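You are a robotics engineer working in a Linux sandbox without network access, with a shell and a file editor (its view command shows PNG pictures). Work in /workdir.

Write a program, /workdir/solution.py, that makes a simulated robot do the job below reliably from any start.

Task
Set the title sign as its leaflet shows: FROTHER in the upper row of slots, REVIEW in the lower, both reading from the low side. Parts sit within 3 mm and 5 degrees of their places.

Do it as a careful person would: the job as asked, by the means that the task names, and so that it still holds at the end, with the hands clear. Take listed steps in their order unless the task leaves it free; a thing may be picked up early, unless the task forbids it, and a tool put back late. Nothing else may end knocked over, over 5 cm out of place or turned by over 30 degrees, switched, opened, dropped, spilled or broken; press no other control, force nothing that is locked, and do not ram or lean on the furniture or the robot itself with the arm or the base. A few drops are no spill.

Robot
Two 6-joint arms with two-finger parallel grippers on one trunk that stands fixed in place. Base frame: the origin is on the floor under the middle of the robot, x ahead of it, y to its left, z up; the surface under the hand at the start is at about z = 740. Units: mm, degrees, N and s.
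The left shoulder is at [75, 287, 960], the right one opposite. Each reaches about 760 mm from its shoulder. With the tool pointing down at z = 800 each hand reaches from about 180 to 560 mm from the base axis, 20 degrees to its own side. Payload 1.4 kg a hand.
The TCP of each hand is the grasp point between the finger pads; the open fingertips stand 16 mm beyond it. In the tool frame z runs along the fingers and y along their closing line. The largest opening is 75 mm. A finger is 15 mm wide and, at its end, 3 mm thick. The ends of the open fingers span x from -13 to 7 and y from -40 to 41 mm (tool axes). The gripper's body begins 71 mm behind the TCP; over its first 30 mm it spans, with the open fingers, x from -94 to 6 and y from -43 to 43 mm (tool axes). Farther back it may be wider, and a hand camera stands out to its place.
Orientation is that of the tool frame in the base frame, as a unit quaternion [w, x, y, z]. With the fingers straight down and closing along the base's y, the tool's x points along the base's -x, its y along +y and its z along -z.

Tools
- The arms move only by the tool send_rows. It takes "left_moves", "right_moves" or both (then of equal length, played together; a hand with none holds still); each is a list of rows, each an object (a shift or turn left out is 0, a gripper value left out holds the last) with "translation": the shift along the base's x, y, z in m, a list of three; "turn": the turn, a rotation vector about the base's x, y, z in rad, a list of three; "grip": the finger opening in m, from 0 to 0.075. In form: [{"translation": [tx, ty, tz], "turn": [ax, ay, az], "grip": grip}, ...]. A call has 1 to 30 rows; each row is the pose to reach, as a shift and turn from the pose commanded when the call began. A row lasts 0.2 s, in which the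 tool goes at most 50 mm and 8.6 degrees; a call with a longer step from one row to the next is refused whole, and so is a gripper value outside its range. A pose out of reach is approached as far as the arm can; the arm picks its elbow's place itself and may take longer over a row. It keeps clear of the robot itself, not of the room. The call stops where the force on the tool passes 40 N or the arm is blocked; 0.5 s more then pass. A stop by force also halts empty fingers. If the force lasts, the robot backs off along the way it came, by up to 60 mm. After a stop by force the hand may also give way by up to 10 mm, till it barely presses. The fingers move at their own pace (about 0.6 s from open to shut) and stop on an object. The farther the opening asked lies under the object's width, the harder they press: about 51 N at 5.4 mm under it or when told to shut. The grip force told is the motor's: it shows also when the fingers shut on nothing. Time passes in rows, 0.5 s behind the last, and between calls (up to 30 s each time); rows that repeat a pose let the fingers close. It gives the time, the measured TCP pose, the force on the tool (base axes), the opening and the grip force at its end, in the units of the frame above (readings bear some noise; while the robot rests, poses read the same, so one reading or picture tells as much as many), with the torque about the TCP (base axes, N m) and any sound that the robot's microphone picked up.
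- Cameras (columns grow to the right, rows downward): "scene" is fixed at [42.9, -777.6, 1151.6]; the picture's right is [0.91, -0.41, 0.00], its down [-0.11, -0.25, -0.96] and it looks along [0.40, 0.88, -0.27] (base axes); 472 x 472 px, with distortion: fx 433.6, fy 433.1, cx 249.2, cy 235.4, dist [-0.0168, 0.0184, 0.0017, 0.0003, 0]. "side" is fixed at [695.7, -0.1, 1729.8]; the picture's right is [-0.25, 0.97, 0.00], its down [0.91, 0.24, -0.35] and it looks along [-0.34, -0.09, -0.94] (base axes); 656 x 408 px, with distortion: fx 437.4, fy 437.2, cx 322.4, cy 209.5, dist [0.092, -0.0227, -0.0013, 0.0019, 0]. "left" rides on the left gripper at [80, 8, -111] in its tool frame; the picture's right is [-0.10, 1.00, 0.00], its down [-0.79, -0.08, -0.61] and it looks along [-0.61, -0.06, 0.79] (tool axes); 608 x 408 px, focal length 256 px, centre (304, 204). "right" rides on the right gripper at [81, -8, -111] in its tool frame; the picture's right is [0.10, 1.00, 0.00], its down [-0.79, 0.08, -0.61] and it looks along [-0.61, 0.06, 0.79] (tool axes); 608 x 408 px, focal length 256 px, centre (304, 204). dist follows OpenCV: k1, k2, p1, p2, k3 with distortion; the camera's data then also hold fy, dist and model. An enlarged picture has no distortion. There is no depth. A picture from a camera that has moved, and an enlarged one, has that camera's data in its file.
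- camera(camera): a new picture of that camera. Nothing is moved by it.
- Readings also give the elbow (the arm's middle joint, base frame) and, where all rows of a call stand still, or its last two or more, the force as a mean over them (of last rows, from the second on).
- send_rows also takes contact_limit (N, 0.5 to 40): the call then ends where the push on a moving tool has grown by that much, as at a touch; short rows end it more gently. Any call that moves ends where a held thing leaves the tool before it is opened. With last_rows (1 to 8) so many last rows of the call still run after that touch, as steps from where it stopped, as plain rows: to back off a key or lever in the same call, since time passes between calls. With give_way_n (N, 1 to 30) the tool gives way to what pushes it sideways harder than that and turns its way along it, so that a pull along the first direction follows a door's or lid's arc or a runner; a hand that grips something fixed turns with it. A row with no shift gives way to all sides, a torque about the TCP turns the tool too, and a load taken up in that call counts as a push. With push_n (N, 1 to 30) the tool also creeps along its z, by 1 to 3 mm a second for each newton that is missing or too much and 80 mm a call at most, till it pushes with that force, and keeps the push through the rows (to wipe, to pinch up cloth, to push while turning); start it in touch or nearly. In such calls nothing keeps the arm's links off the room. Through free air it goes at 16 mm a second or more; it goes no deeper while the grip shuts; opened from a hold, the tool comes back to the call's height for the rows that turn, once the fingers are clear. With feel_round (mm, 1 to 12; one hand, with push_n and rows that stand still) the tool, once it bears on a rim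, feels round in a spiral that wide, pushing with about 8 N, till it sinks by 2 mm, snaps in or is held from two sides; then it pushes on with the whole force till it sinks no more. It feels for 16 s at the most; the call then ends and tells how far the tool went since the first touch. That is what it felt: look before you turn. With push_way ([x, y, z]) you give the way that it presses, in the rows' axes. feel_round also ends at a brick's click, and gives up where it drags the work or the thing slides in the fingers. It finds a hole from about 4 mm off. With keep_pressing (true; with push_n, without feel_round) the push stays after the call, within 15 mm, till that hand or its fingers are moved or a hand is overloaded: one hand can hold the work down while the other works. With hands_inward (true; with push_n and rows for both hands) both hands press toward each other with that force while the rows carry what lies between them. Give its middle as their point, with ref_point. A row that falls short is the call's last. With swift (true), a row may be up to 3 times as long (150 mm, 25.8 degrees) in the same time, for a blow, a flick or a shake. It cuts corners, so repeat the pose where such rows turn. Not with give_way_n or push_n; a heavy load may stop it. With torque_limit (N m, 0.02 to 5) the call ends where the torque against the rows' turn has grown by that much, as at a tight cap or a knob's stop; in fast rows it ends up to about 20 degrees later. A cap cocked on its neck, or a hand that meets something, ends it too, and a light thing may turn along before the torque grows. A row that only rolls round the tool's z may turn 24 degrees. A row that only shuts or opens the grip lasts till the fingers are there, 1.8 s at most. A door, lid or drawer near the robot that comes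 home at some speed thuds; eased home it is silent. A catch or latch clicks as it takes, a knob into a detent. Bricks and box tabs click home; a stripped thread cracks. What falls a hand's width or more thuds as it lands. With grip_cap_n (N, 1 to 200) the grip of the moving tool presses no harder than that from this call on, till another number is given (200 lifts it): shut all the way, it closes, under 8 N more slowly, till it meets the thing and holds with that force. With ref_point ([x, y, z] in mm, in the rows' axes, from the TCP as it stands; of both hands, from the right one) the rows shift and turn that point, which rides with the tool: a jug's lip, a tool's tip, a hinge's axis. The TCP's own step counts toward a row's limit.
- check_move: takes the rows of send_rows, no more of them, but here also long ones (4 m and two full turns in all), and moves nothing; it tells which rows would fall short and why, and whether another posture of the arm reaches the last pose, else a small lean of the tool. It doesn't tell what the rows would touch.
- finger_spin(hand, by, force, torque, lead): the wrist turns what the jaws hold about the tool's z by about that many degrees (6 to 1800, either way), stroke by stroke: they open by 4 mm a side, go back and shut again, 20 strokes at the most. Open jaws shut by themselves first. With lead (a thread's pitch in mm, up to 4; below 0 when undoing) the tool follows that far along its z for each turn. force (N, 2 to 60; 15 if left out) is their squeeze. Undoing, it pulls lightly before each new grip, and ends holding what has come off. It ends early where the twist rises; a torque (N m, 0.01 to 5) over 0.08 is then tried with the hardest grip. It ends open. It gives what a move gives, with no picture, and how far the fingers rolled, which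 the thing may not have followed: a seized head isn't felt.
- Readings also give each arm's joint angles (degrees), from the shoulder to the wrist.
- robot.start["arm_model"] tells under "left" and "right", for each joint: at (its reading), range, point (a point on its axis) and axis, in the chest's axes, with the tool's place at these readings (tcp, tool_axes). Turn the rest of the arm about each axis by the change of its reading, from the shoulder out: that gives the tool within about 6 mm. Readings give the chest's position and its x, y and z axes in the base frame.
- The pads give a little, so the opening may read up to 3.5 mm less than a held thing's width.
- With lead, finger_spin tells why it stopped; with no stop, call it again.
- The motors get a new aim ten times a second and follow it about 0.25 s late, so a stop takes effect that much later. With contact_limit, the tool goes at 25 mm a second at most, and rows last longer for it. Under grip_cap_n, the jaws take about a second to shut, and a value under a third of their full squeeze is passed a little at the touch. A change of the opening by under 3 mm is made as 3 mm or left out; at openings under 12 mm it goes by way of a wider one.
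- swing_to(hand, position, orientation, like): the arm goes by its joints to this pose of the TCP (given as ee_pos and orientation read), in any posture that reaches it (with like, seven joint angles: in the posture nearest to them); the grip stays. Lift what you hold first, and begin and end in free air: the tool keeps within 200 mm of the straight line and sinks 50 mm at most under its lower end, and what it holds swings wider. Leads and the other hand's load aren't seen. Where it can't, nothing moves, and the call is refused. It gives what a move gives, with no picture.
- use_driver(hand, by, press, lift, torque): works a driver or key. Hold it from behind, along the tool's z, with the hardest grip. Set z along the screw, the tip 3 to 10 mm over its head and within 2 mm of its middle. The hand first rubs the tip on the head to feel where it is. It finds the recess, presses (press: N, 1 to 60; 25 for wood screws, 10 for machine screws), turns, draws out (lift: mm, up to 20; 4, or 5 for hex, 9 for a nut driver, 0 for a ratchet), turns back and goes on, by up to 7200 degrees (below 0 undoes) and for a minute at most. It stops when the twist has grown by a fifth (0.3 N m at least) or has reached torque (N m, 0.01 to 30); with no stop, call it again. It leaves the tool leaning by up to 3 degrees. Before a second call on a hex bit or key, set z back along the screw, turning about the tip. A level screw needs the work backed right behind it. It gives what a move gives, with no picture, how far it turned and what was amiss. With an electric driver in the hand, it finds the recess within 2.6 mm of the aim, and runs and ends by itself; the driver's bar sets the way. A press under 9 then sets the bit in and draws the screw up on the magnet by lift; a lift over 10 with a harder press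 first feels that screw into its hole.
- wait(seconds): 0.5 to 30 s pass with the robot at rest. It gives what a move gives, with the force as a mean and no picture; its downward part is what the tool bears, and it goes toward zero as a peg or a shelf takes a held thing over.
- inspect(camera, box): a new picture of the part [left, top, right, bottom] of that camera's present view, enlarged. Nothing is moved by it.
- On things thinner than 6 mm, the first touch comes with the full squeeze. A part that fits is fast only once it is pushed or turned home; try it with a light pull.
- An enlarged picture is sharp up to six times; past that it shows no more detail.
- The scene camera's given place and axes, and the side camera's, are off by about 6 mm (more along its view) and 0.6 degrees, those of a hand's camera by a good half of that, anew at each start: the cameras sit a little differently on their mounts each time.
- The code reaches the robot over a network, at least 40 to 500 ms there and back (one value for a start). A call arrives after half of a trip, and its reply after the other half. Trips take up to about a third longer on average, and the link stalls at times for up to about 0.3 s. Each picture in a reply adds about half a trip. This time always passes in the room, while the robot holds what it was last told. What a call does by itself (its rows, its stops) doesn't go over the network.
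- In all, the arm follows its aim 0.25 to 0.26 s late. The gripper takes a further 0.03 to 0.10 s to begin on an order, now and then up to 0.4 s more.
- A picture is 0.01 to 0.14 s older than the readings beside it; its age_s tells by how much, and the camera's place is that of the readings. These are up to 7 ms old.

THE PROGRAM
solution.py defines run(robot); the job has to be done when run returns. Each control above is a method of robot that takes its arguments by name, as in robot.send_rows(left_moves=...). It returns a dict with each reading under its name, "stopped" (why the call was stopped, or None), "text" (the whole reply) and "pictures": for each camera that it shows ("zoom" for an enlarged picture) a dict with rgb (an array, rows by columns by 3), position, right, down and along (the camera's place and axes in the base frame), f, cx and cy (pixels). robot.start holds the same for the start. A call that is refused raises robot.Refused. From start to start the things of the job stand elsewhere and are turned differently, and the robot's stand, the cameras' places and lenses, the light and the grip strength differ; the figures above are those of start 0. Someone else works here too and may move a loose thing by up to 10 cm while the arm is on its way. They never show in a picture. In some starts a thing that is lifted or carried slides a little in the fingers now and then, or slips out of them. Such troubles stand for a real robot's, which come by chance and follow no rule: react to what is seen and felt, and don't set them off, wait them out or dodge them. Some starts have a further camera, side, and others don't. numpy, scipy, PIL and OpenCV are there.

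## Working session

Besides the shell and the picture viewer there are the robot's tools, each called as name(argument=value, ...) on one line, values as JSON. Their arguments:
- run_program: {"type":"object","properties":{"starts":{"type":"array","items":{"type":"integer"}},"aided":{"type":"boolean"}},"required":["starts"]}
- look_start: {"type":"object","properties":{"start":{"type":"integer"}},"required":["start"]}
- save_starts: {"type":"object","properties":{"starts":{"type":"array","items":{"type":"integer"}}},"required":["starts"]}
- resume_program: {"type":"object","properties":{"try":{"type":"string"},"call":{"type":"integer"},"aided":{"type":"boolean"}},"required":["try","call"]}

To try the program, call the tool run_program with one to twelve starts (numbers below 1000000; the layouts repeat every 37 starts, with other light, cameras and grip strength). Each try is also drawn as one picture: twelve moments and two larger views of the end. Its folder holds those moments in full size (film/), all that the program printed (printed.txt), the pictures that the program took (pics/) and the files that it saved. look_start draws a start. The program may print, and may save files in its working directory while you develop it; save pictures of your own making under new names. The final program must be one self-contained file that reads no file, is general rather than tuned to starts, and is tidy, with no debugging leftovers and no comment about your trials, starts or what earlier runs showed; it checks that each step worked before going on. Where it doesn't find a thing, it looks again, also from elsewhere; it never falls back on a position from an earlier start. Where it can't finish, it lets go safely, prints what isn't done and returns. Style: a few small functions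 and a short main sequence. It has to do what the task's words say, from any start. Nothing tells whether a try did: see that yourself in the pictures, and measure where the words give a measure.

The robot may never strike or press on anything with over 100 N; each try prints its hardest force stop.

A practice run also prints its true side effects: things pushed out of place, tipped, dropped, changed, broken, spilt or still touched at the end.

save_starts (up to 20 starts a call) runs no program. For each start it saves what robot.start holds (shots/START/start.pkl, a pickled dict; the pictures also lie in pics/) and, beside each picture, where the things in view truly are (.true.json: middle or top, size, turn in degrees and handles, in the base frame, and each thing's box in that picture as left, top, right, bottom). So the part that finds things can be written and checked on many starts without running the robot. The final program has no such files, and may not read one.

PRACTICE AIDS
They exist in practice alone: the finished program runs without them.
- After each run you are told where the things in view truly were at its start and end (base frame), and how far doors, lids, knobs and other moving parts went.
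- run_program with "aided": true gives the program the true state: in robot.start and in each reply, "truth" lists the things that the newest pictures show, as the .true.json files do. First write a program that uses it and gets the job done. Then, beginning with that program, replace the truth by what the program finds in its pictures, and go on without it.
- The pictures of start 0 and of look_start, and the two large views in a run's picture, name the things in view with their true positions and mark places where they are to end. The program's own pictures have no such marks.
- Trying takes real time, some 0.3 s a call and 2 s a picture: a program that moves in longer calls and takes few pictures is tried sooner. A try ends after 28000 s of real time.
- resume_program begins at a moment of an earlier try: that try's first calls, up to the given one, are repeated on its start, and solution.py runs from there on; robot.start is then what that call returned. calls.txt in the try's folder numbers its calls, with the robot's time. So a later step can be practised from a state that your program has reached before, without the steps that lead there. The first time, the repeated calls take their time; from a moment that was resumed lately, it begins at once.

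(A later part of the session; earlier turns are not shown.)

```bash
cd /workdir && cat src/d_arm.py src/e_survey.py src/f_room.py
```

```text
# ---------------------------------------------------------------- the arms

# A sway that dies out leaves each joint in the middle of its friction and play; NOD sways only up and down.
SWAY, NOD = np.array([0.6, 0.9, 0.3, 0.4, 0.4, 0.4]), np.array([0, 0.9, 0.3, 0.4, 0, 0])
DYING = (-1.5, 1.25, -1, 0.75, -0.5, 0.25, 0)
PICTURE = np.array([608, 408])
TRAVEL = 975  # height of the TCP at which a hanging letter clears the full sign


class Arm:
    """An arm with its camera. Poses are true ones as far as `calibrate` has found the arm's errors."""

    def __init__(self, robot, name):
        self.robot, self.name, self.side = robot, name, 1 if name == "left" else -1
        self.shoulder = np.array([60.0, 300.0 * self.side, 0.0]) + robot.start["chest position"]
        self.errors = np.zeros(12)  # joint offsets, shift of the shoulder, turn of the camera about the TCP
        self.drift = np.eye(4)  # what a close look has shown to be left of them at this posture
        self.knows_fingers = False
        self.held, self.hold = None, None  # the letter in the hand, and the tool's pose in its frame
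        self.target, self.shunned = None, []  # where the tool was last sent, and where that went wrong
        self.upset = False
        self.read(robot.start)
        self.aim = self.joints
        self.full = robot.start["pictures"][name]
        self.mount = inv(forward(self.shoulder, self.joints)) @ camera_pose(self.full)
        self.rest = inverse(self.shoulder, pointing([380, 360 * self.side, 1090], 10 * self.side, 40))

    def read(self, reply):
        angles = np.delete(reply[self.name + "_joint angles"], 2) - [0, 0, CRANK, 0, 90, 0]
        self.joints = angles * [-self.side, 1, 1, 1, -self.side, -self.side]
        self.opening = reply[self.name + "_gripper_width"]

    def pose_at(self, joints, errors=None):
        errors = self.errors if errors is None else errors
        return self.drift @ forward(self.shoulder + errors[6:9], joints + errors[:6])

    def camera_at(self, joints, errors=None):
        errors = self.errors if errors is None else errors
        return self.pose_at(joints, errors) @ turn(*errors[9:]) @ self.mount

    @property
    def pose(self):
        return self.pose_at(self.joints)

    def solve(self, poses):
        return inverse(self.shoulder + self.errors[6:9], inv(self.drift) @ poses) - self.errors[:6]

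    def slack(self, poses):
        return slack(self.solve(poses))

    def spaced(self, path, start, step):
        """The path with joint positions added, so that the tool moves `step` mm and 7 degrees at most between them."""
        aims = []
        for a, b in zip([start, *path], path):
            fine = [forward(self.shoulder, a + (b - a) * part) for part in np.linspace(0, 1, 9)]
            moves = np.array([untwist(inv(p) @ q) for p, q in zip(fine, fine[1:])])
            count = int(8 * max(norm(moves[:, :3], axis=1).max() / step, norm(moves[:, 3:], axis=1).max() / 0.13)) + 1
            aims += [a + (b - a) * (i + 1) / count for i in range(count)]
        return aims

    def rows(self, aims, grip):
        start = forward(self.shoulder, self.aim)
        return [dict(translation=list((pose - start)[:3, 3] / 1000), turn=list(untwist(pose @ inv(start))[3:]),
                     **({} if grip is None else dict(grip=grip / 1000)))
                for pose in (forward(self.shoulder, aim) for aim in aims)]

    def shun(self):
        """Notes that the arm's last errand went wrong."""
        if self.target is not None:
            self.shunned.append(self.target)
        self.target, self.upset = None, True

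    def regain(self):
        """After a stop the commanded pose is unknown, so lift the hand and command a known one."""
        self.lift()
        pose = forward(self.shoulder, self.aim)
        x, y, z, w = Rotation.from_matrix(pose[:3, :3]).as_quat()
        self.read(self.robot.swing_to(hand=self.name, position=list(pose[:3, 3]), orientation=[w, x, y, z]))
        self.upset = False

    def drive(self, path, grip=None):
        path = np.clip(path + path[-1:], LOWEST + [2, 2, 5, 2, 2, 2], HIGHEST - 2)
        play({self: self.spaced(path, self.aim, 42)}, grip)

    def line(self, start, goal, step):
        """Joint positions along a straight way, `step` mm apart."""
        path = self.solve(np.array(blend(start, goal, int(distance(start, goal) / step) + 1)))
        if slack(path).min() < -9:
            raise Trouble(f"the {self.name} arm can't reach")
        return list(path)

    def glide(self, goal, step=12, sway=None, by=None):
        """Moves straight to the goal, after settling at the pose `by` if there is one."""
        start, path = self.pose_at(self.aim), []
        if by is not None:
            start, path = by, settled(self.line(start, by, 15), SWAY)
        self.drive(settled(path + self.line(start, goal, step), sway))

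    def grip(self, opening):
        self.drive([self.aim], min(opening, 75))

    def above(self, pose, height):
        """The pose raised by `height`, and leant outward as far as it takes to stay in reach."""
        out = pose[:3, 3] - self.shoulder
        axis = np.array([out[1], -out[0], 0]) / norm(out[:2])
        poses = np.array([shift(*pose[:3, 3] + [0, 0, height]) @ turn(*lean * axis) @ shift(*-pose[:3, 3]) @ pose
                          for lean in range(0, 41, 2)])
        return poses[np.minimum(self.slack(poses), 1).argmax()]

    def column(self, pose, height, level=TRAVEL):
        """Joint positions on the way down from that level to `height` over the pose."""
        return [self.solve(self.above(pose, h)) for h in [*np.arange(level - pose[2, 3], height + 15, -40), height]]

    def way_up(self):
        path = self.column(self.pose, 20)[::-1] if self.pose[2, 3] < TRAVEL - 25 else [self.aim]
        self.drift = np.eye(4)
        return path

    def travel(self, pose, height, grip=None):
        self.target = pose
        self.drive(settled(self.way_up() + self.column(pose, height), SWAY), grip)

    def lift(self):
        self.drive(self.way_up())

    def park(self):
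        self.target = None
        if abs(self.joints - self.rest).max() > 5:
            self.drive(self.way_up() + [self.rest])

    def look(self, points=None, area=None):
        """An enlarged view of the points, or of an area of the full picture."""
        camera = self.camera_at(self.joints)
        if area is None:
            local = apply(inv(camera), points)
            pixels = local[:, :2] / np.maximum(local[:, 2:], 20) * self.full["f"] + PICTURE / 2
            size = PICTURE * np.clip((np.ptp(pixels, axis=0) / PICTURE).max() + 0.06, 0.25, 1)
            corner = np.clip((pixels.min(0) + pixels.max(0) - size) / 2, 0, PICTURE - size)
            area = [*corner, *corner + size]
        picture = self.robot.inspect(camera=self.name, box=[int(n) for n in area])["pictures"]["zoom"]
        return View(picture, camera, gripper(camera @ inv(self.mount), self.opening))


def play(paths, grip=None):
    """Moves one arm, or both in step, through joint positions."""
    arms = list(paths)
    for first in range(0, len(paths[arms[0]]), 30):
        parts = {arm: path[first:first + 30] for arm, path in paths.items()}
        reply = arms[0].robot.send_rows(**{arm.name + "_moves": arm.rows(parts[arm], grip) for arm in arms})
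        fault = reply["stopped"] or "out of reach" in reply["text"] and "out of reach"
        for arm in arms:
            arm.read(reply)
            arm.aim = arm.joints if fault else parts[arm][-1]
        if fault:
            raise Trouble(f"a move ended early: {fault}")


def settled(path, sway):
    return path if sway is None else path + [path[-1] + part * sway for part in DYING]


def distance(a, b):
    return norm((a - b)[:3, 3])


# ---------------------------------------------------------------- finding the base, calibrating the arms

def base_guesses(views, cell=3, span=60):
    """Poses at which the base's level edges match the pictures of one camera, the likeliest first."""
    levels, maps = np.array([0, ROWS[1][2], ROWS[0][2]]), []
    for level in levels:
        cover = sum(view.flatten(np.ones(view.rgb.shape[:2], np.float32), level) for view in views)
        flat = sum(view.flatten(view.rgb.astype(np.float32), level) for view in views) / (cover[..., None] + 1e-3)
        inside = cv2.erode(cv2.resize(np.minimum(cover, 1), None, fx=1 / cell, fy=1 / cell), np.ones((5, 5)))
        maps.append(np.pad(edge_maps(flat, cell) * inside, ((0, 0), (span, span), (span, span))))
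    shape, (rows, columns), found = SHAPES["base"], np.array(CELLS) // cell, []
    for yaw in np.arange(0, 360, 2):
        eye = (inv(standing(550, 0, yaw)) @ views[0].pose)[:3, 3]
        points, ways = (a[::2] for a in shape.facing(eye))
        off = abs(points[:, 2:] - levels)
        keep = (off.min(1) < 0.5) & ~shape.hides(points, eye)
        spots = np.round(apply(turn(z=yaw), points[keep])[:, :2] / cell).astype(int) + span
        votes = np.zeros((rows, columns), np.float32)
        for level, direction, (x, y) in zip(off[keep].argmin(1), direction_bins(apply(turn(z=yaw + 90), ways[keep])), spots):
            votes += maps[level][direction, y:y + rows, x:x + columns]
        y, x = np.unravel_index(votes.argmax(), votes.shape)
        found.append((votes.max(), standing(*CORNER + cell * np.array([x, y]) + 1, yaw)))
    return [pose for _, pose in sorted(found, key=lambda pair: -pair[0])]


def best(fits):
    return max(fits, key=lambda fit: fit.support * fit.count ** 0.5)


def upright(pose):
    return standing(*pose[:2, 3], heading(pose))


def sign_at(pose, filled):
    """The base at that pose, and the letters of the filled places."""
    base = Thing("base", pose)
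    return [base] + [Thing(wanted(place), slot(base, place)) for place in filled]


def find_base(views, filled, guesses, doubt=1):
    """The base in the views of one camera, which may be off `doubt` times as far as a fixed one."""
    spread = doubt * np.array([8, 8, 6, 0.5, 0.5, 3])
    return best(Fit(views, sign_at(pose, filled), spread, (16 * doubt, 8 * doubt, 4, 3))
                for pose in guesses + base_guesses(views)[:16])


class Stop:
    """The views that an arm took from one posture."""

    def __init__(self, joints, views):
        self.joints, self.views = joints, views

    def put(self, camera):
        for view in self.views:
            view.pose = camera


def calibrate(arm, stops, things, rough=False):
    """Fits the arm's errors so that its camera sees the things where they stand."""
    anchor, sightings = things[0].pose, []
    for stop in stops:
        stop.put(arm.camera_at(stop.joints))
        if rough:
            fit = best(Fit(stop.views, moved(move, things), [20, 20, 20, 4, 4, 4])
                       for move in rough_moves(stop.views, things, 10)[:4])
        else:
            fit = Fit(stop.views, things, [5, 5, 5, 1, 1, 1], (10, 6, 4, 3))
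        LOG('cal', arm.name, rough, fit) #DBG
        if fit.support > 0.45 and fit.count > 200:
            doubt = inv(fit.certainty + 1e-6 * np.eye(6)) + np.diag([1.5, 1.5, 1.5, 0.004, 0.004, 0.004]) ** 2
            sightings.append((stop.joints, inv(stop.views[0].pose) @ fit.pose, np.linalg.cholesky(inv(doubt)).T))
    if len(sightings) < 3:
        raise Trouble(f"the {arm.name} camera doesn't find the sign base")
    usual = np.array([1, 1.2, 1, 3, 3, 3, 20, 15, 4, 0.3, 0.3, 0.3])

    def misfit(scaled):
        return np.concatenate([weigh @ untwist(inv(anchor) @ arm.camera_at(joints, scaled * usual) @ seen)
                               for joints, seen, weigh in sightings] + [scaled])

    start = least_squares(misfit, arm.errors / usual, loss="soft_l1").x
    arm.errors = least_squares(misfit, start, loss="cauchy", f_scale=2).x * usual
    for stop in stops:
        stop.put(arm.camera_at(stop.joints))


def find_fingers(arm, view):
    """Corrects the camera's place on the hand by where it sees the open fingers."""
    tool, view.hand = view.pose @ inv(arm.mount), []
    hands = [gripper(tool @ shift(x, y, z), arm.opening) for x in (-4, 4) for y in (-4, 0, 4) for z in (-6, 2)]
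    fit = best(Fit([view], hand[:2], [3, 3, 4, 0.3, 0.3, 0.3], (20, 12, 7, 4, 3), hand) for hand in hands)
    if fit.support > 0.38:
        arm.mount = inv(fit.pose @ shift(y=-arm.opening / 2)) @ view.pose
    return fit.support > 0.38


# ---------------------------------------------------------------- room for the hand

def skin(corners, spacing):
    """Points all over the faces of a block given by eight corners in the order of box()."""
    cube = corners.reshape(2, 2, 2, 3)
    counts = [int(np.ceil(norm(np.diff(cube, axis=a), axis=-1).max() / spacing)) + 1 for a in range(3)]
    parts = np.stack(np.meshgrid(*[np.linspace(0, 1, n) for n in counts], indexing="ij"), -1).reshape(-1, 3)
    parts = parts[((parts == 0) | (parts == 1)).any(1)]
    return np.einsum("ni,nj,nk,ijkc->nc", *np.stack([1 - parts.T, parts.T], -1), cube)


FINGER_SKIN = np.vstack([skin(np.stack([piece[:8:2], piece[8::2]], 1), 5) for piece in SHAPES["left"].pieces])
BODY_SKIN = np.vstack([skin(block, 11) for block in (
    box(-98, 16, -52, 52, -104, -68), box(-80, -8, -36, 36, -230, -104), box(-12, 80, -12, 12, -138, -116),
    apply(shift(88, 0, -121) @ turn(y=-37), box(-16, 16, -25, 25, -16, 16)))])
LETTER_SKIN = skin(box(-18, 18, -9, 9, 0, LETTER_HEIGHT), 9)
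BASE_SKIN = skin(box(-156, 156, -45, 45, 20, 22), 9)
STAND_FRONT, STAND_HEIGHT = 175, 157  # the robot keeps its hands out of this block


def hand_skin(opening):
    finger = FINGER_SKIN + [0, min(opening, 75) / 2, 0]
    return np.vstack([finger, finger * [1, -1, 1], BODY_SKIN])


def height_map(things):
    heights = np.zeros(CELLS, np.uint8)
    blocks = [(thing.pose, block) for thing in things for block in outer_blocks(thing)]
    for corners in sorted((apply(*block) for block in blocks), key=lambda corners: corners[:, 2].max()):
        shadow = cv2.convexHull(np.round(corners[:, :2] - CORNER).astype(np.int32))
        cv2.fillConvexPoly(heights, shadow, int(corners[:, 2].max() - TABLE))
    return heights


def outer_blocks(thing):
    if thing.name == "base":
        return [box(-156, 156, -45, 5, 0, 22), box(-156, 156, 5, 45, 0, 82)]
    half = 11 if on_base(thing.pose) else thing.shape.corners[:, 0].max()  # the slots leave room for a finger
    return [FOOT, box(-half, half, -6, 6, 0, LETTER_HEIGHT)]


def cells(points):
    x, y = np.moveaxis(np.clip(np.round(points[..., :2] - CORNER), 0, np.array(CELLS[::-1]) - 1).astype(int), -1, 0)
    return y, x


class Room:
    """Tells how much room points have when they come straight down to their places."""
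    MARGINS = (0, 1, 2, 4, 7, 10)

    def __init__(self, heights):
        heights = np.where(heights > 0, heights, np.int16(-5))  # the fingertips may brush the table
        self.maps = [cv2.dilate(heights, cv2.getStructuringElement(cv2.MORPH_ELLIPSE, (2 * m + 1,) * 2))
                     for m in self.MARGINS]

    def around(self, poses, points):
        """The widest margin (mm) that the points keep at each pose; -1 where they collide."""
        placed = apply(poses, points)
        under = cells(placed)
        free = [(placed[..., 2] - TABLE - m > heights[under]).all(-1) for m, heights in zip(self.MARGINS, self.maps)]
        return np.array([-1, *self.MARGINS])[np.sum(free, 0)]
```

```bash
cd /workdir && cat src/g_letters.py src/h_survey.py
```

```text
# ---------------------------------------------------------------- finding the letters

def tints(view):
    logs = np.log(cv2.GaussianBlur(view.rgb.astype(np.float32), (0, 0), 1.2) + 10)
    return logs[..., ::2] - logs[..., 1:2]


def table_tint(views):
    """The commonest tint that one camera sees on the table before the robot."""
    spots = np.array(list(itertools.product(range(280, 600, 8), range(-220, 160, 8), [TABLE])))
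    seen = np.vstack([sample(tints(view), view.pixels(spots))[view.shows(spots, [])] for view in views])
    crowd = (norm(seen[::7, None] - seen[::23], axis=2) < 0.03).sum(1)
    return np.median(seen[norm(seen - seen[::7][crowd.argmax()], axis=1) < 0.06], axis=0)


def colours(view):
    """How much each pixel looks like brass, and like bare table."""
    red, blue = np.moveaxis(tints(view) - view.table, -1, 0)
    brass = np.exp(-((red + 0.4 * blue - 0.19) / 0.07) ** 4 - ((blue + 0.17) / 0.17) ** 4)
    return np.dstack([np.maximum(brass, 0.7 * (view.rgb[..., 0] > 250)), np.exp(-((red ** 2 + blue ** 2) / 0.007) ** 2)])


def unshaded(view, base, height, cell):
    """Where the view shows the map at that height, past the base."""
    shown = view.flatten(np.ones(view.rgb.shape[:2], np.float32), height, cell)
    eye = view.pose[:3, 3] - [0, 0, TABLE + height]
    for block in outer_blocks(base):
        if block[:, 2].max() > height:
            corners = apply(base.pose, block) - [0, 0, TABLE + height]
            shadow = eye + (corners - eye) * eye[2] / (eye[2] - np.maximum(corners[:, 2:], 0))
            cv2.fillConvexPoly(shown, cv2.convexHull(((shadow[:, :2] - CORNER) / cell).astype(np.int32)), 0)
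    return shown


def carve(views, base, heights, cell=2, masked=()):
    """For each height the share of the views in which a place of the map looks like brass, and like table."""
    votes = np.zeros((len(heights), CELLS[0] // cell, CELLS[1] // cell, 3), np.float32)
    for view in views:
        image = cv2.dilate(np.dstack([colours(view), np.ones(view.rgb.shape[:2])]).astype(np.float32), np.ones((3, 3)))
        for thing in masked:
            cv2.fillConvexPoly(image, cv2.convexHull(view.pixels(corners(thing)).astype(np.int32)), 0)
        for layer, height in zip(votes, heights):
            layer += view.flatten(image, height, cell) * unshaded(view, base, height, cell)[..., None]
    return votes[..., :2] / (votes[..., 2:] + 0.4), votes[..., 2]


# How far a letter may be off its guess:
ON_TABLE, IN_SLOT, IN_HAND = [5, 5, 0.3, 0.1, 0.1, 12], [1, 1, 3, 1, 1, 1], [3, 4, 3, 6, 4, 4]
SYMMETRIC, LOPSIDED = "HIOTVW", "EFLPR"
LYING = [shift(z=8) @ turn(x=angle) @ shift(z=-31) for angle in (93.7, -93.7)]  # on the back, on the face
SIDEWAYS = [shift(z=16.5) @ turn(y=angle) @ shift(z=-31) for angle in (92, -92)]


def merit(fit):
    return (fit.support - 0.25) * (fit.count + 10)


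def showing(views, pose, things):
    return [view for view in views if view.shows(apply(pose, box(-9, 9, -9, 9, 25, 60)), things[:1]).any()]


def near(things, pose, reach=170):
    return [thing for thing in things if distance(thing.pose, pose) < reach + thing.shape.radius]


def readings(views, pose, others, spread):
    """For each letter, the better of its fits either way round at about that pose."""
    return {name: max((Fit(views, [Thing(name, pose @ turn(z=yaw))], spread, (6, 3), others)
                       for yaw in (0, 180)[:1 + (name in LOPSIDED)]), key=merit) for name in SYMMETRIC + LOPSIDED}


def brass_spots(views, base):
    shares, seen = carve(views, base, (22, 30, 38, 46, 54))
    brass = cv2.GaussianBlur((shares[..., 0] ** 3).mean(0), (0, 0), 3)
    green = carve(views, base, (0,))[0][0, ..., 1] > 0.4
    peaks = (brass == ndimage.maximum_filter(brass, 25)) & (brass > 0.06) & ndimage.maximum_filter(green, 31)
    return [(CORNER + 2 * np.array([x, y]), brass[y, x]) for y, x in np.argwhere(peaks)]


def feet_on_table(views, base):
    feet = []
    for spot, brass in brass_spots(views, base):
        close = showing(views, standing(*spot, 0), [base])
        if close and base.shape.gap(apply(inv(base.pose), np.array([[*spot, TABLE + 5]])))[0] > 0:
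            foot = max((Fit(close, [Thing("foot", standing(*spot, yaw))], ON_TABLE, (14, 8, 5, 3), [base])
                        for yaw in range(0, 180, 30)), key=merit)
            if foot.support > 0.25 or brass > 0.25:
                feet.append(Thing("foot", upright(foot.pose)))
    return feet


def in_slot(views, place, sign):
    """The letter of that place, fitted as sitting in its slot, as perched on it, or the wrong way round."""
    pose, name = slot(sign[0], place), wanted(place)
    close, others = showing(views, pose, []), [thing for thing in sign if distance(thing.pose, pose) > 9]
    faults = [shift(z=SLOT_DEPTH)] + ([turn(z=180)] if name in LOPSIDED else [])
    fits = [Fit(close, [Thing(name, pose @ fault)], IN_SLOT, (6, 3), others) for fault in [np.eye(4), *faults]]
    LOG('slot', place, fits[0], *[merit(f) for f in fits], deg6(inv(pose) @ fits[0].pose)) #DBG
    return max(fits, key=lambda fit: merit(fit) + 30 * (fit is fits[0]))


def standing_letters(views, sign, filled):
    """The letters that are still in the places known to be filled, and all others that stand."""
    fits = {place: in_slot(views, place, sign) for place in PLACES}
    kept = {place: Thing(wanted(place), fits[place].pose) for place in filled if fits[place].support > 0.3}
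    feet = [Thing("foot", fit.pose) for place, fit in fits.items() if place not in kept and fit.support > 0.3]
    return [*kept.values(), *name_letters(views, [sign[0], *kept.values()], feet_on_table(views, sign[0]) + feet, kept)]


def name_letters(views, sign, feet, filled):
    """Tells which letter stands on each foot; where it is close, the letters that the sign needs are preferred."""
    found = [readings(showing(views, foot.pose, sign), foot.pose,
                      [other for other in near(sign + feet, foot.pose) if other is not foot],
                      IN_SLOT if foot.pose[2, 3] > TABLE + 5 else ON_TABLE) for foot in feet]
    found = [fits for fits in found if max(fits.values(), key=merit).support > 0.45]
    names = [max(fits, key=lambda name: merit(fits[name])) for fits in found]
    needed = [wanted(place) for place in PLACES if place not in filled]
    gains = np.array([[max(merit(fits[need]) - merit(fits[name]) + 20, 0) for need in needed]
                      for fits, name in zip(found, names)]).reshape(len(found), len(needed))
    for i, j in zip(*linear_sum_assignment(gains, maximize=True)):
        names[i] = needed[j] if gains[i, j] else names[i]
    LOG('named', *['%s:%.0f/%+.0f' % (n, merit(f[n]), merit(f[n]) - max(merit(f[k]) for k in f if k != n)) for n, f in zip(names, found)]) #DBG
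    return [Thing(name, fits[name].pose) for fits, name in zip(found, names)]


def stray_spots(views, base, known):
    """Places low over the table or the base where the views agree on brass that no known letter explains."""
    cell, heights = 3, np.arange(6, 130, 6)
    shares, seen = carve(views, base, heights, cell, known)
    ground = ndimage.maximum_filter(height_map([base]), 41)[::cell, ::cell]
    by_table = ndimage.maximum_filter(shares[0, ..., 1] > 0.4, 35)
    brass = (shares[..., 0] * seen / (seen + 0.7)) ** 3 * (heights[:, None, None] < ground + 50) * by_table
    density = ndimage.gaussian_filter(brass, (1, 3, 3))
    peaks = np.argwhere((density == ndimage.maximum_filter(density, (7, 13, 13))) & (density > 0.02))
    LOG('spots', *['%.2f' % d for d in np.sort(density[tuple(peaks.T)])[::-1]]) #DBG
    return [np.r_[CORNER + [cell * x, cell * y], TABLE + heights[z]] for z, y, x in peaks[np.argsort(-density[tuple(peaks.T)])]]


class Volume:
    """A cube about a spot, in cells of 2 mm: how far the views agree on brass there, and on an edge."""

    def __init__(self, views, spot, others):
        self.spot, self.corner, votes = spot, spot - 55, 0
        grid = self.corner + 2 * np.moveaxis(np.indices((56, 56, 56)), 0, -1)
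        for view in views:
            contrast = norm(np.dstack(view.slopes) / 5000, axis=2)
            image = np.dstack([colours(view)[..., 0], contrast / (contrast + 0.08), np.ones_like(contrast)])
            shown = view.shows(grid[2::4, 2::4, 2::4].reshape(-1, 3), others).reshape(14, 14, 14, 1)
            votes += sample(image.astype(np.float32), view.pixels(grid)) * np.kron(shown, np.ones((4, 4, 4, 1)))
        brass, edges = np.moveaxis(votes[..., :2] / (votes[..., 2:] + 0.7), -1, 0)
        self.brass = np.where(grid[..., 2] > TABLE - 2, brass ** 2 - 0.25, -1)
        self.edges = edges - ndimage.gaussian_filter(edges, 3.5)

    def read(self, values, poses, points):
        cells = np.clip(np.round((apply(poses, points) - self.corner) / 2).astype(int), 0, 55)
        return values[cells[..., 0], cells[..., 1], cells[..., 2]].mean(-1)

    def search(self, name, poses, freedom):
        """The four best poses of a letter, found by trying ever smaller changes of the best ones so far."""
        random, shape, centre = np.random.default_rng(0), SHAPES[name], np.array([0, 0, 38])
        grid = np.array(list(itertools.product(range(-14, 15, 4), (-3, 3), range(FOOT_HEIGHT + 2, LETTER_HEIGHT, 6))), float)
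        glyph, creases = grid[shape.gap(grid) < 0] - centre, shape.points[::2] - centre
        for keep, tries, size in ((600, 8, 6), (250, 20, 4), (100, 40, 2.5), (50, 60, 1.5), (40, 60, 0.8)):
            steps, tried = random.normal(0, size, (tries, len(poses), 6)) * freedom, np.tile(poses, (tries, 1, 1, 1))
            turns = Rotation.from_rotvec(steps[1:, :, 3:].reshape(-1, 3) / 30).as_matrix().reshape(tries - 1, -1, 3, 3)
            tried[1:, :, :3, :3] = turns @ poses[:, :3, :3]
            tried[1:, :, :3, 3] += steps[1:, :, :3]
            edges = ndimage.gaussian_filter(self.edges, size / 4) * (5 + 2.5 * size)
            scores = self.read(self.brass, tried, glyph) + self.read(edges, tried, creases)
            poses = tried[scores.argmax(0), np.arange(len(poses))][np.argsort(-scores.max(0))[:keep]]
        distinct = [pose for i, pose in enumerate(poses) if (abs(poses[:i] - pose)[:, :3, :3].max((1, 2)) > 0.35).all()]
        return [pose @ shift(*-centre) for pose in distinct[:4]]

    def likely_poses(self, name):
        """In any attitude, lying flat on the table, and lying on a side."""
        random = np.random.default_rng(0)
        spots = self.spot + random.normal(0, 8, (2000, 3))
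        anyhow = np.array([shift(*spot) for spot in spots])
        anyhow[:, :3, :3] = Rotation.random(len(spots), random).as_matrix()
        resting = [np.array([standing(*spot[:2], 7 * i) @ pair[i % 2] @ shift(z=38) for i, spot in enumerate(spots[:600])])
                   for pair in (LYING, SIDEWAYS)]
        return self.search(name, anyhow, 1) + [pose for poses in resting for pose in self.search(name, poses, [1, 1, 0, 0, 0, 1])]


def find_stray(views, base, known, names):
    """One of these letters in any attitude: fallen, leaning, or perched on the base."""
    for spot in stray_spots(views, base, known)[:12]:
        close, others = showing(views, shift(*spot - [0, 0, 30]), [base]), [base, *near(known, shift(*spot))]
        if close:
            volume = Volume(close, spot, others)
            name, fit = max(((name, Fit(close, [Thing(name, pose)], [4, 4, 4, 8, 8, 8], (8, 5, 3), others))
                             for name in sorted(set(names)) for pose in volume.likely_poses(name)), key=lambda pair: merit(pair[1]))
            LOG('spot', spot, name, fit, merit(fit)) #DBG
            letter = Thing(name, fit.pose)
            if fit.support > 0.52 and all(norm(middle(letter) - middle(other)) > 17 for other in known):
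                return letter
    return None


def add_strays(views, base, letters, names):
    """Adds to the letters that stand in order those of the named ones that don't. Tells whether all were found."""
    while missing := names - Counter(letter.name for letter in letters):
        stray = find_stray(views, base, letters, missing)
        if stray is None:
            return False
        letters.append(stray)
    return True


def align(views, things):
    """Shifts the views of one camera so that they show the things where they stand."""
    fit = Fit(views, things, [3, 3, 3, 0.5, 0.5, 0.5], (8, 5, 3))
    if fit.support > 0.35:
        for view in views:
            view.pose = inv(fit.move) @ view.pose


# ---------------------------------------------------------------- surveying the table

class Table:
    """What stands on the table: the base, the letters in their slots, the loose letters, and the rest."""

    def __init__(self, base, letters, bare, clutter):
        self.base, self.bare, self.clutter, self.seated, self.loose = base, bare, clutter, {}, []
        for letter in letters:
            self.add(letter)

    def add(self, letter):
        for place in PLACES:
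            if letter.name == wanted(place) and any(sits_at(letter.pose, goal) for goal in self.goals(place)):
                self.seated[place] = letter
                return
        self.loose.append(letter)

    def things(self, but=None):
        return [thing for thing in [self.base, *self.seated.values(), *self.loose] if thing is not but]

    def heights(self, but=None):
        heights = np.maximum(self.clutter, height_map(self.things(but)))
        heights[:, :STAND_FRONT - int(CORNER[0])] = STAND_HEIGHT
        return heights

    def goals(self, place):
        return [slot(self.base, place) @ turn(z=yaw) for yaw in (0, 180)[:1 + (wanted(place) in SYMMETRIC)]]

    def unfilled(self):
        return [place for place in PLACES if place not in self.seated]

    def movable(self):
        """The loose letters that belong in the sign; the spare ones have to stay where they are."""
        return [letter for letter in self.loose if letter.name in map(wanted, self.unfilled())]

    def cleared(self, filled=()):
        """The table as it would be without the movable letters, and with more places filled."""
        letters = [thing for thing in self.things(self.base) if thing not in self.movable()]
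        return Table(self.base, letters + [Thing(wanted(place), slot(self.base, place)) for place in filled],
                     self.bare, self.clutter)


def sits_at(pose, goal):
    off = untwist(inv(goal) @ pose)
    return norm(off[:2]) < 6 and off[2] < 5 and norm(off[3:]) < np.radians(6)


def map_table(views, things):
    """Where the table is bare or under known things, and heights that stand for all that isn't known."""
    shares, seen = (cv2.resize(layers[0], CELLS[::-1]) for layers in carve(views, things[0], (0,), masked=things[1:]))
    known = ndimage.maximum_filter(height_map(things) > 0, 25)
    green = cv2.morphologyEx(np.uint8(shares[..., 1] > 0.15), cv2.MORPH_OPEN, np.ones((9, 9)))
    inside = cv2.fillConvexPoly(np.zeros_like(green), cv2.convexHull(cv2.findNonZero(green)), 1)
    unknown = cv2.morphologyEx(np.uint8((green == 0) & ~known & (seen > 0.5)), cv2.MORPH_OPEN, np.ones((13, 13)))
    heights = np.select([ndimage.minimum_filter(inside, 21) > 0, ndimage.maximum_filter(inside, 121) > 0], [80, 14], 40)
    return (inside > 0) & (known | (green > 0)), unknown * heights.astype(np.uint8)


def scene_views(robot, size=160):
    picture = robot.start["pictures"]["scene"]
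    pixels = View(picture, camera_pose(picture)).pixels(box(200, 750, -430, 280, TABLE, TABLE + 80))
    limits = picture["rgb"].shape[1::-1]
    xs, ys = (np.linspace(min(low, limit - size), max(high - size, 0), int(np.ceil((high - low) / size))).astype(int)
              for low, high, limit in zip(*np.clip([pixels.min(0), pixels.max(0)], 0, limits), limits))
    pictures = [robot.inspect(camera="scene", box=[int(n) for n in (x, y, x + size, y + size)])["pictures"]["zoom"]
                for y in ys for x in xs]
    return [View(picture, camera_pose(picture)) for picture in pictures]


def viewpoint(arm, target, azimuth, elevation, reach):
    """Joints with which the camera sees the target, as nearly from there as the arm can."""
    changes = itertools.product(range(-40, 41, 10), range(-15, 16, 5), range(-150, 151, 30))
    for turned, raised, farther in sorted(changes, key=lambda change: norm(np.divide(change, [1, 0.6, 5]))):
        pose = (pointing(target, azimuth + turned, 73 - elevation - raised) @ turn(y=-17) @ shift(z=-reach - farther)
                @ turn(y=17) @ shift(-80, 0, 111))
        joints = arm.solve(pose)
        if slack(joints) > 6 and pose[2, 3] > 930 and joints[2] < 125 and abs(joints[0]) < 75:
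            return joints
    return None


def tour(arm, x, y):
    """Looks at the table about that spot from several sides."""
    stops = []
    for ahead, azimuth, elevation, reach in [(x - 70, 0, 48, 400), (320, 15, 62, 380), (330, 65, 48, 400),
                                             (x - 110, 45, 42, 400), (x - 100, 90, 48, 400), (x + 70, 85, 45, 430),
                                             (x + 40, 30, 50, 380)]:
        joints = viewpoint(arm, [ahead, y, TABLE + 30], -azimuth * arm.side, elevation, reach)
        if joints is not None:
            arm.drive([joints], grip=0 if arm.knows_fingers else 75)
            if not arm.knows_fingers:
                arm.knows_fingers = find_fingers(arm, arm.look(area=[182, 150, 426, 313]))
                arm.grip(0)
            stops.append(Stop(arm.joints, [arm.look(area=[left, 0, left + 304, 204]) for left in (0, 304)]))
    arm.park()
    return stops


def first_sight(robot, arms, before):
    """The sign, and the scene camera's views of it. If they don't show it, the hands' cameras look for it."""
    filled = before.seated if before else []
    guesses = [shift(x, y) @ before.base.pose for x in (-15, 0, 15) for y in (-25, 0, 25)] if before else []
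    scene = scene_views(robot)
    fit = find_base(scene, filled, guesses)
    LOG('scene', fit) #DBG
    if fit.support < 0.4:
        scene = []
        fit = best(find_base(stop.views, filled, [], 3) for arm in arms for stop in tour(arm, 480, 0))
    if fit.support < 0.4:
        raise Trouble("the sign base is not to be seen")
    for view in scene:
        view.pose = upright(fit.pose) @ inv(fit.pose) @ view.pose
    return sign_at(upright(fit.pose), filled), scene


def bring_together(scene, tours, sign):
    """Calibrates the arms on the sign (the base and its letters), and gives all views, placed so that they agree."""
    cameras = [scene] + [[view for stop in stops for view in stop.views] for stops in tours.values()]
    for views in filter(None, cameras):
        tint = table_tint(views)
        for view in views:
            view.table = tint
    for arm, stops in tours.items():
        calibrate(arm, stops, sign, rough=True)
        calibrate(arm, stops, sign)
    marks = sign + feet_on_table(sum(cameras, []), sign[0])
    for arm, stops in tours.items():
        calibrate(arm, stops, marks)
    for views in filter(None, [scene] + [stop.views for stops in tours.values() for stop in stops]):
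        align(views, marks)
    return sum(cameras, [])


def survey(robot, arms, before, spares):
    """Finds the base and the letters; while some are missing, it looks farther to the sides."""
    for arm in arms:
        arm.park()
    sign, scene = first_sight(robot, arms, before)
    base = sign[0]
    tours, names = {arm: [] for arm in arms}, Counter([*map(wanted, PLACES), *[spare.name for spare in spares]])
    for aside in (0, -170, 170):
        for arm in arms:
            tours[arm] += tour(arm, *base.pose[:2, 3] + [0, aside])
        views = bring_together(scene, tours, sign)
        VIEWS(views, base) #DBG
        letters = standing_letters(views, sign, before.seated if before else [])
        if add_strays(views, base, letters, names):
            break
    return Table(base, letters, *map_table(views, [base, *letters]))
```

```bash
cd /workdir && cat src/i_plan.py src/k_main.py src/dev_common.py
```

```text
# ---------------------------------------------------------------- planning

GRIP_HEIGHTS = dict(L=20, O=45, R=49, P=49, H=54, V=59, W=59)  # where a letter is widest; the top bar for the others
THICKNESS = 12
APPROACH, RELEASE = 14, 6  # how much wider than the letter the fingers open
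TIGHTNESS = {10: 0, 7: 0.05, 4: 0.3, 2: 0.8, 1: 2, 0: 4}  # what it costs to pass things by so many mm


class Grasp:
    """`hold` is the tool's pose in the letter's frame."""

    def __init__(self, arm, hold, width, cost):
        self.arm, self.hold, self.width, self.cost = arm, hold, width, cost


class Stance:
    """A pose at which a letter is gripped or let go, and by how much the fingers open there."""

    def __init__(self, pose, cost=0.0, play=APPROACH, askew=False):
        self.pose, self.cost, self.play, self.askew = pose, cost, play, askew


def grasps(arms, name):
    """Grasps of a standing letter: across its width and across its faces, at all tilts, and some higher up."""
    width, height = widest(name)
    swings = 0.7 * (name in "VW")  # held by their tips
    kinds, options = [(90, width, height, swings), (0, THICKNESS, min(height, 50), 0)], []
    ways = [(tilt, 0) for tilt in range(-18, 64, 3)] + [(tilt, 13) for tilt in range(18, 70, 3)]
    for arm, (azimuth, across, height, cost), side, (tilt, rise) in itertools.product(arms, kinds, (0, 180), ways):
        hold = pointing([0, 0, height + rise * np.sin(np.radians(tilt))], azimuth + side, tilt) @ shift(3, 0, -6)
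        if apply(hold, BODY_SKIN)[:, 2].min() > 0:
            options.append(Grasp(arm, hold, across, cost + 0.6 * (rise > 0)))
    return options


def pinches(arms, name):
    """Grasps of a fallen letter with the fingertips: across its width, its faces, its foot and its length."""
    width, height = widest(name)
    spans = [(shift(z=height) @ turn(z=90), width, 135, 0), (shift(z=height), THICKNESS, 135, 0.2),
             (shift(z=8) @ turn(z=90), 35, 180, 0.3), (shift(-12 * (name in "HLVW"), 0, 31) @ turn(x=90), LETTER_HEIGHT, 180, 0.6)]
    return [Grasp(arm, span @ pointing([0, 0, 0], azimuth, tilt) @ shift(z=-13.5), across, cost)
            for arm in arms for span, across, most, cost in spans for azimuth in (0, 180) for tilt in range(-most, most, 6)]


def widest(name):
    """A letter's width, and the height at which it is gripped."""
    return 2 * SHAPES[name].corners[8:, 0].max(), GRIP_HEIGHTS.get(name, 56)


def starts(letter):
    """The letter as it is, and turned by as much as closing fingers set straight."""
    ways = [Stance(letter.pose), Stance(letter.pose, 2, RELEASE)]
    if stands(letter.pose):
        ways += [Stance(letter.pose @ turn(z=yaw), abs(yaw) / 12, APPROACH + abs(yaw) / 2, True) for yaw in (-35, -24, -12, 12, 24, 35)]
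    else:
        ways += [Stance(shift(z=rise) @ letter.pose, rise / 2) for rise in (2, 4)]
    return ways


def slot_stances(table, place):
    return [Stance(goal, 0, RELEASE) for goal in table.goals(place)]


def attitude(letter):
    """The letter as it is turned, resting on the origin."""
    return shift(*-middle(letter)[:2], -corners(letter)[:, 2].min()) @ letter.pose


def free_stances(table, letter, attitudes=None):
    """Stances on bare table, upright or in these attitudes; cheaper where there is more room and near the letter."""
    least_gap, overhangs = 48 if attitudes else 34, ndimage.maximum_filter(table.clutter > 40, 61)
    gaps = ndimage.distance_transform_edt(table.bare & (table.heights(but=letter) == 0) & ~overhangs)
    spots = [(x, y, gaps[int(y - CORNER[1]), int(x - CORNER[0])])
             for x in range(240, 580, 25) for y in range(-350, 301, 25)]
    return [Stance(standing(x, y, yaw) @ pose,
                   max(least_gap + 21 - gap, 0) / 30 + distance(standing(x, y, 0), letter.pose) / 1000)
            for x, y, gap in spots if gap > least_gap for yaw in range(0, 360, 30) for pose in attitudes or [np.eye(4)]]


def strain(arm, tools):
    """What tool poses cost for being near the arm's limits, much tilted, lopsided, or like ones that failed."""
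    ease = np.minimum(arm.slack(tools), arm.slack(shift(z=25) @ tools))
    tilt = np.degrees(np.arccos(-tools[:, 2, 2].clip(-1, 1)))
    costs = 1 + 2 * np.exp(-np.maximum(ease, 0) / 7) + np.interp(tilt, [0, 20, 48, 66, 180], [0.2, 0, 0.3, 2.7, 4])
    costs += np.where(abs(tools[:, 2, 1]) < 0.75, 2 * abs(tools[:, 2, 1]), np.inf)
    for pose in arm.shunned:
        costs += (norm((tools - pose)[:, :3, 3], axis=1) < 25) * np.interp(tools[:, :3, 2] @ pose[:3, 2], [0.94, 1], [0, 2.5])
    return np.where(ease > 1, costs, np.inf)


def efforts(options, stances):
    """The cost of each grasp at each stance, as far as the arms are concerned."""
    poses = np.reshape([stance.pose for stance in stances], (-1, 4, 4))
    costs, askew = np.array([stance.cost for stance in stances]), np.array([stance.askew for stance in stances], bool)
    return np.transpose([strain(grasp.arm, poses @ grasp.hold) + grasp.cost
                         + np.where(askew & (grasp.width > THICKNESS), np.inf, costs) for grasp in options])


def with_room(room, options, stance, costs):
    """Adds to the grasps' costs at a stance what their lack of room costs."""
    return [cost + TIGHTNESS.get(room.around(stance.pose @ grasp.hold, hand_skin(grasp.width + stance.play)), np.inf)
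            if np.isfinite(cost) else cost for grasp, cost in zip(options, costs)]


def least_cost(arms, room, letter, stances):
    options = (grasps if stands(letter.pose) else pinches)(arms, letter.name)
    return min(min(with_room(room, options, *pair)) for pair in zip(stances, efforts(options, stances)))


def route(arms, table, letter, goals):
    """The cheapest way to one of the goals: its cost, and stances and grasps by turns (None if there is no way)."""
    room, firsts = Room(table.heights(but=letter)), starts(letter)
    if stands(letter.pose):
        options, stances = grasps(arms, letter.name), firsts + goals + free_stances(table, letter)
    else:
        attitudes = LYING + ([attitude(letter)] if abs(letter.pose[2, 1]) < 0.3 else [])
        options, stances = pinches(arms, letter.name), firsts + goals + free_stances(table, letter, attitudes)
    costs, nodes, checked = efforts(options, stances), stances + options, set()
    while goals:
        rows, columns = np.nonzero(np.isfinite(costs))
        graph = csr_array((costs[rows, columns], (rows, columns + len(stances))), (len(nodes),) * 2)
        totals, before, _ = dijkstra(graph, False, len(firsts) + np.arange(len(goals)), True, min_only=True)
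        chain = [totals[:len(firsts)].argmin()]
        while before[chain[-1]] >= 0:
            chain.append(before[chain[-1]])
        if len(chain) == 1:
            break
        if checked.issuperset(chain[::2]):
            return totals[chain[0]], [nodes[i] for i in chain]
        for row in {*range(len(firsts)), *chain[::2]} - checked:
            checked.add(row)
            costs[row] = with_room(room, options, stances[row], costs[row])
    return np.inf, None


def best_route(arms, table, letters, goals):
    """The letter that is brought to one of the goals most cheaply, and its way."""
    routes = [(*route(arms, table, letter, goals), letter) for letter in letters]
    _, way, letter = min(routes, key=lambda found: found[0], default=(0, None, None))
    return letter, way


# ---------------------------------------------------------------- the job

ROUNDS = 16  # surveys at the most


def resting_place(table, arm):
    """Where the held letter can be put down: standing if that is possible, else lying, else as it hangs."""
    letter, room = held_letter(arm), Room(table.heights())
    for attitudes in (None, LYING, [attitude(letter)]):
        stances = free_stances(table, letter, attitudes)
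        costs = efforts([Grasp(arm, arm.hold, arm.opening, 0)], stances)[:, 0]
        for i in np.argsort(costs)[:np.isfinite(costs).sum()]:
            if has_room(arm, room, stances[i].pose @ arm.hold, APPROACH, 4):
                return stances[i].pose
    raise Trouble(f"there is no room to put the {arm.held} down")


def free_hand(arm, table):
    """After trouble: lifts the hand, and puts down what it still holds."""
    if arm.upset:
        arm.regain()
    if arm.held and arm.opening > 5:
        check_hold(arm, table.things())
        put_down(table, arm, resting_place(table, arm))
    arm.held = None


def astray(table, spares):
    """The spare letters that have been knocked over or spun on the spot, each with its first pose."""
    return [(letter, spare.pose) for spare in spares for letter in table.loose if letter.name == spare.name
            and norm(untwist(inv(spare.pose) @ letter.pose)[3:]) > np.radians(22)
            and (not stands(letter.pose) or distance(letter.pose, spare.pose) < 35)]


def tidy(arms, table, spares):
    """Stands up letters that lie or perch somewhere, the topmost first, and puts spare ones back."""
    for letter in sorted(table.movable(), key=lambda letter: -middle(letter)[2]):
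        if letter in table.loose and (not stands(letter.pose) or letter.pose[2, 3] > TABLE + 3):
            bring(arms, table, [letter], free_stances(table, letter))
    for letter, pose in astray(table, spares):
        clear_lane(arms, table, apply(pose, LETTER_SKIN))
        bring(arms, table, [letter], [Stance(shift(x, y) @ pose @ turn(z=yaw), norm([x, y, yaw]) / 20)
                                      for x in (-15, 0, 15) for y in (-15, 0, 15) for yaw in (-10, 0, 10)])


def fetch_hindmost(arms, table):
    """Brings to the front the letters that a full sign would put out of reach."""
    full = Room(table.cleared(PLACES).heights())
    for letter in sorted(table.movable(), key=lambda letter: letter.pose[0, 3]):
        if letter in table.loose and letter.pose[0, 3] > table.base.pose[0, 3] and least_cost(arms, full, letter, starts(letter)) > 3:
            front = [stance for stance in free_stances(table, letter) if stance.pose[0, 3] < table.base.pose[0, 3] - 90]
            bring(arms, table, [letter], front)


def fill_rows(arms, table):
    """Fills the slots in the leaflet's order. Gives how far the base has to be pulled before it can go on."""
    for row in range(len(ROWS)):
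        places = [place for place in table.unfilled() if place[0] == row]
        if pull := pull_needed(arms, table, places):
            return pull
        for place in places:
            letters = [letter for letter in table.loose if letter.name == wanted(place) and stands(letter.pose)]
            if not bring(arms, table, letters, slot_stances(table, place)) and (pull := pull_to_free(arms, table)):
                return pull
    return 0


def finish(arms, table, spares):
    """Leaves the hands empty and clear, and prints what isn't done."""
    for arm in arms:
        try:
            free_hand(arm, table)
            arm.park()
        except (Trouble, arm.robot.Refused) as trouble:
            print(f"Not done: the {arm.name} hand isn't clear, as {trouble}.")
    missing = [f"{wanted(place)} ({ROWS[place[0]][0]}, slot {place[1] + 1})" for place in (table.unfilled() if table else PLACES)]
    print("Not done: " + ", ".join(missing) if missing else "The sign is set.")
    for letter, _ in astray(table, spares):
        print(f"Not done: the spare {letter.name} is not back as it stood.")


def main(robot):
    """Surveys and works by turns, till a survey shows nothing more that can be done."""
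    arms = [Arm(robot, name) for name in ("left", "right")]
    table, spares, home, patience = None, [], None, 2
    for _ in range(ROUNDS):
        try:
            for arm in arms:
                free_hand(arm, table)
            table = survey(robot, arms, table, spares)
            SURVEYED(table) #DBG
            spares, loose, x = spares or table.cleared().loose, list(table.loose), table.base.pose[0, 3]
            tidy(arms, table, spares)
            fetch_hindmost(arms, table)
            if pull := fill_rows(arms, table):
                home = home or x
                move_base(arms, table, -pull)
            elif table.loose != loose:
                continue
            elif table.unfilled() and patience:
                patience -= 1
            elif home and abs(home - x) > 25:
                move_base(arms, table, home - x)
            else:
                break
        except (Trouble, robot.Refused) as trouble:
            print(f"Looking again, as {trouble}.")
            LOG('TROUBLE', trouble) #DBG
            for arm in arms:
                arm.shun()
    finish(arms, table, spares)

import os,pickle,time
np.set_printoptions(precision=1,suppress=True,linewidth=200)
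START=os.getcwd().split('start')[-1];NPIC=[0];REC=[None]
def deg6(P): d=untwist(P);return np.r_[d[:3],np.degrees(d[3:])]
def LOG(*a):
    out=[]
    for i,x in enumerate(a):
        if isinstance(x,Fit): out.append('s%.2f n%d'%(x.support,x.count))
        elif isinstance(x,View):
            im=(255*(x.rgb[:,:,::-1]/255.)**0.7).astype(np.uint8).copy()
            for t in a[i+1]:
                for px,py in outline(x,t,[o for o in a[i+2] if o.name!=t.name])[1]: cv2.circle(im,(int(px*16),int(py*16)),14,(0,0,255),-1,cv2.LINE_AA,4)
            NPIC[0]+=1;cv2.imwrite('d%03d.jpg'%NPIC[0],im,[1,90]);out.append('#%d'%NPIC[0]);break
        elif isinstance(x,float): out.append('%.1f'%x)
        else: out.append(str(x))
    open('log.txt','a').write('%d '%(REC[0].n if REC[0] else 0)+' '.join(out)+'\n')
def SURVEYED(T):
    LOG('SURVEY base',T.base.pose[:2,3],heading(T.base.pose),'seated',''.join(l.name for l in T.seated.values()),'loose',*['%s(%.0f,%.0f,%.0f)'%(l.name,*l.pose[:2,3],heading(l.pose)) for l in T.loose])
    pickle.dump(dict(base=T.base.pose,letters=[(l.name,l.pose) for l in T.things()[1:]],bare=T.bare,clutter=T.clutter),open('table%d.pkl'%REC[0].n,'wb'))
def VIEWS(views,base):
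    pickle.dump((base.pose,[dict(png=cv2.imencode('.png',v.rgb)[1],pose=v.pose,f=v.focal,c=v.centre,hand=v.hand,table=v.table) for v in views]),open('views%d.pkl'%REC[0].n,'wb'))
HOOK=[None];WALL=[time.time(),80*60]
class Recorder:
    def __init__(s,robot):
        s.r,s.n,s.Refused,s.start=robot,0,robot.Refused,robot.start;REC[0]=s
        if robot.start['t']>1:
            robot.start['pictures']={n:robot.camera(camera=n)['pictures'][n] for n in('left','right','scene')}
            robot.start.setdefault('chest position',[0,0,960.])
        pickle.dump(robot.start,open('start.pkl','wb'))
    def __getattr__(s,m):
        def call(**k):
            if time.time()-WALL[0]>WALL[1]: raise KeyError('wall clock')
            r=HOOK[0](s.r,m,k) if HOOK[0] else getattr(s.r,m)(**k)
            s.n+=1
            d={a:b for a,b in r.items() if a!='pictures'};d['pictures']={c:{a:b for a,b in p.items() if a!='rgb'} for c,p in r.get('pictures',{}).items()}
            pickle.dump((m,k,d),open('rec.pkl','ab'));return r
        return call
def run(robot):
    import traceback
    try: globals().get('dev',main)(Recorder(robot))
    except Exception: LOG(traceback.format_exc());print('EXC')
```

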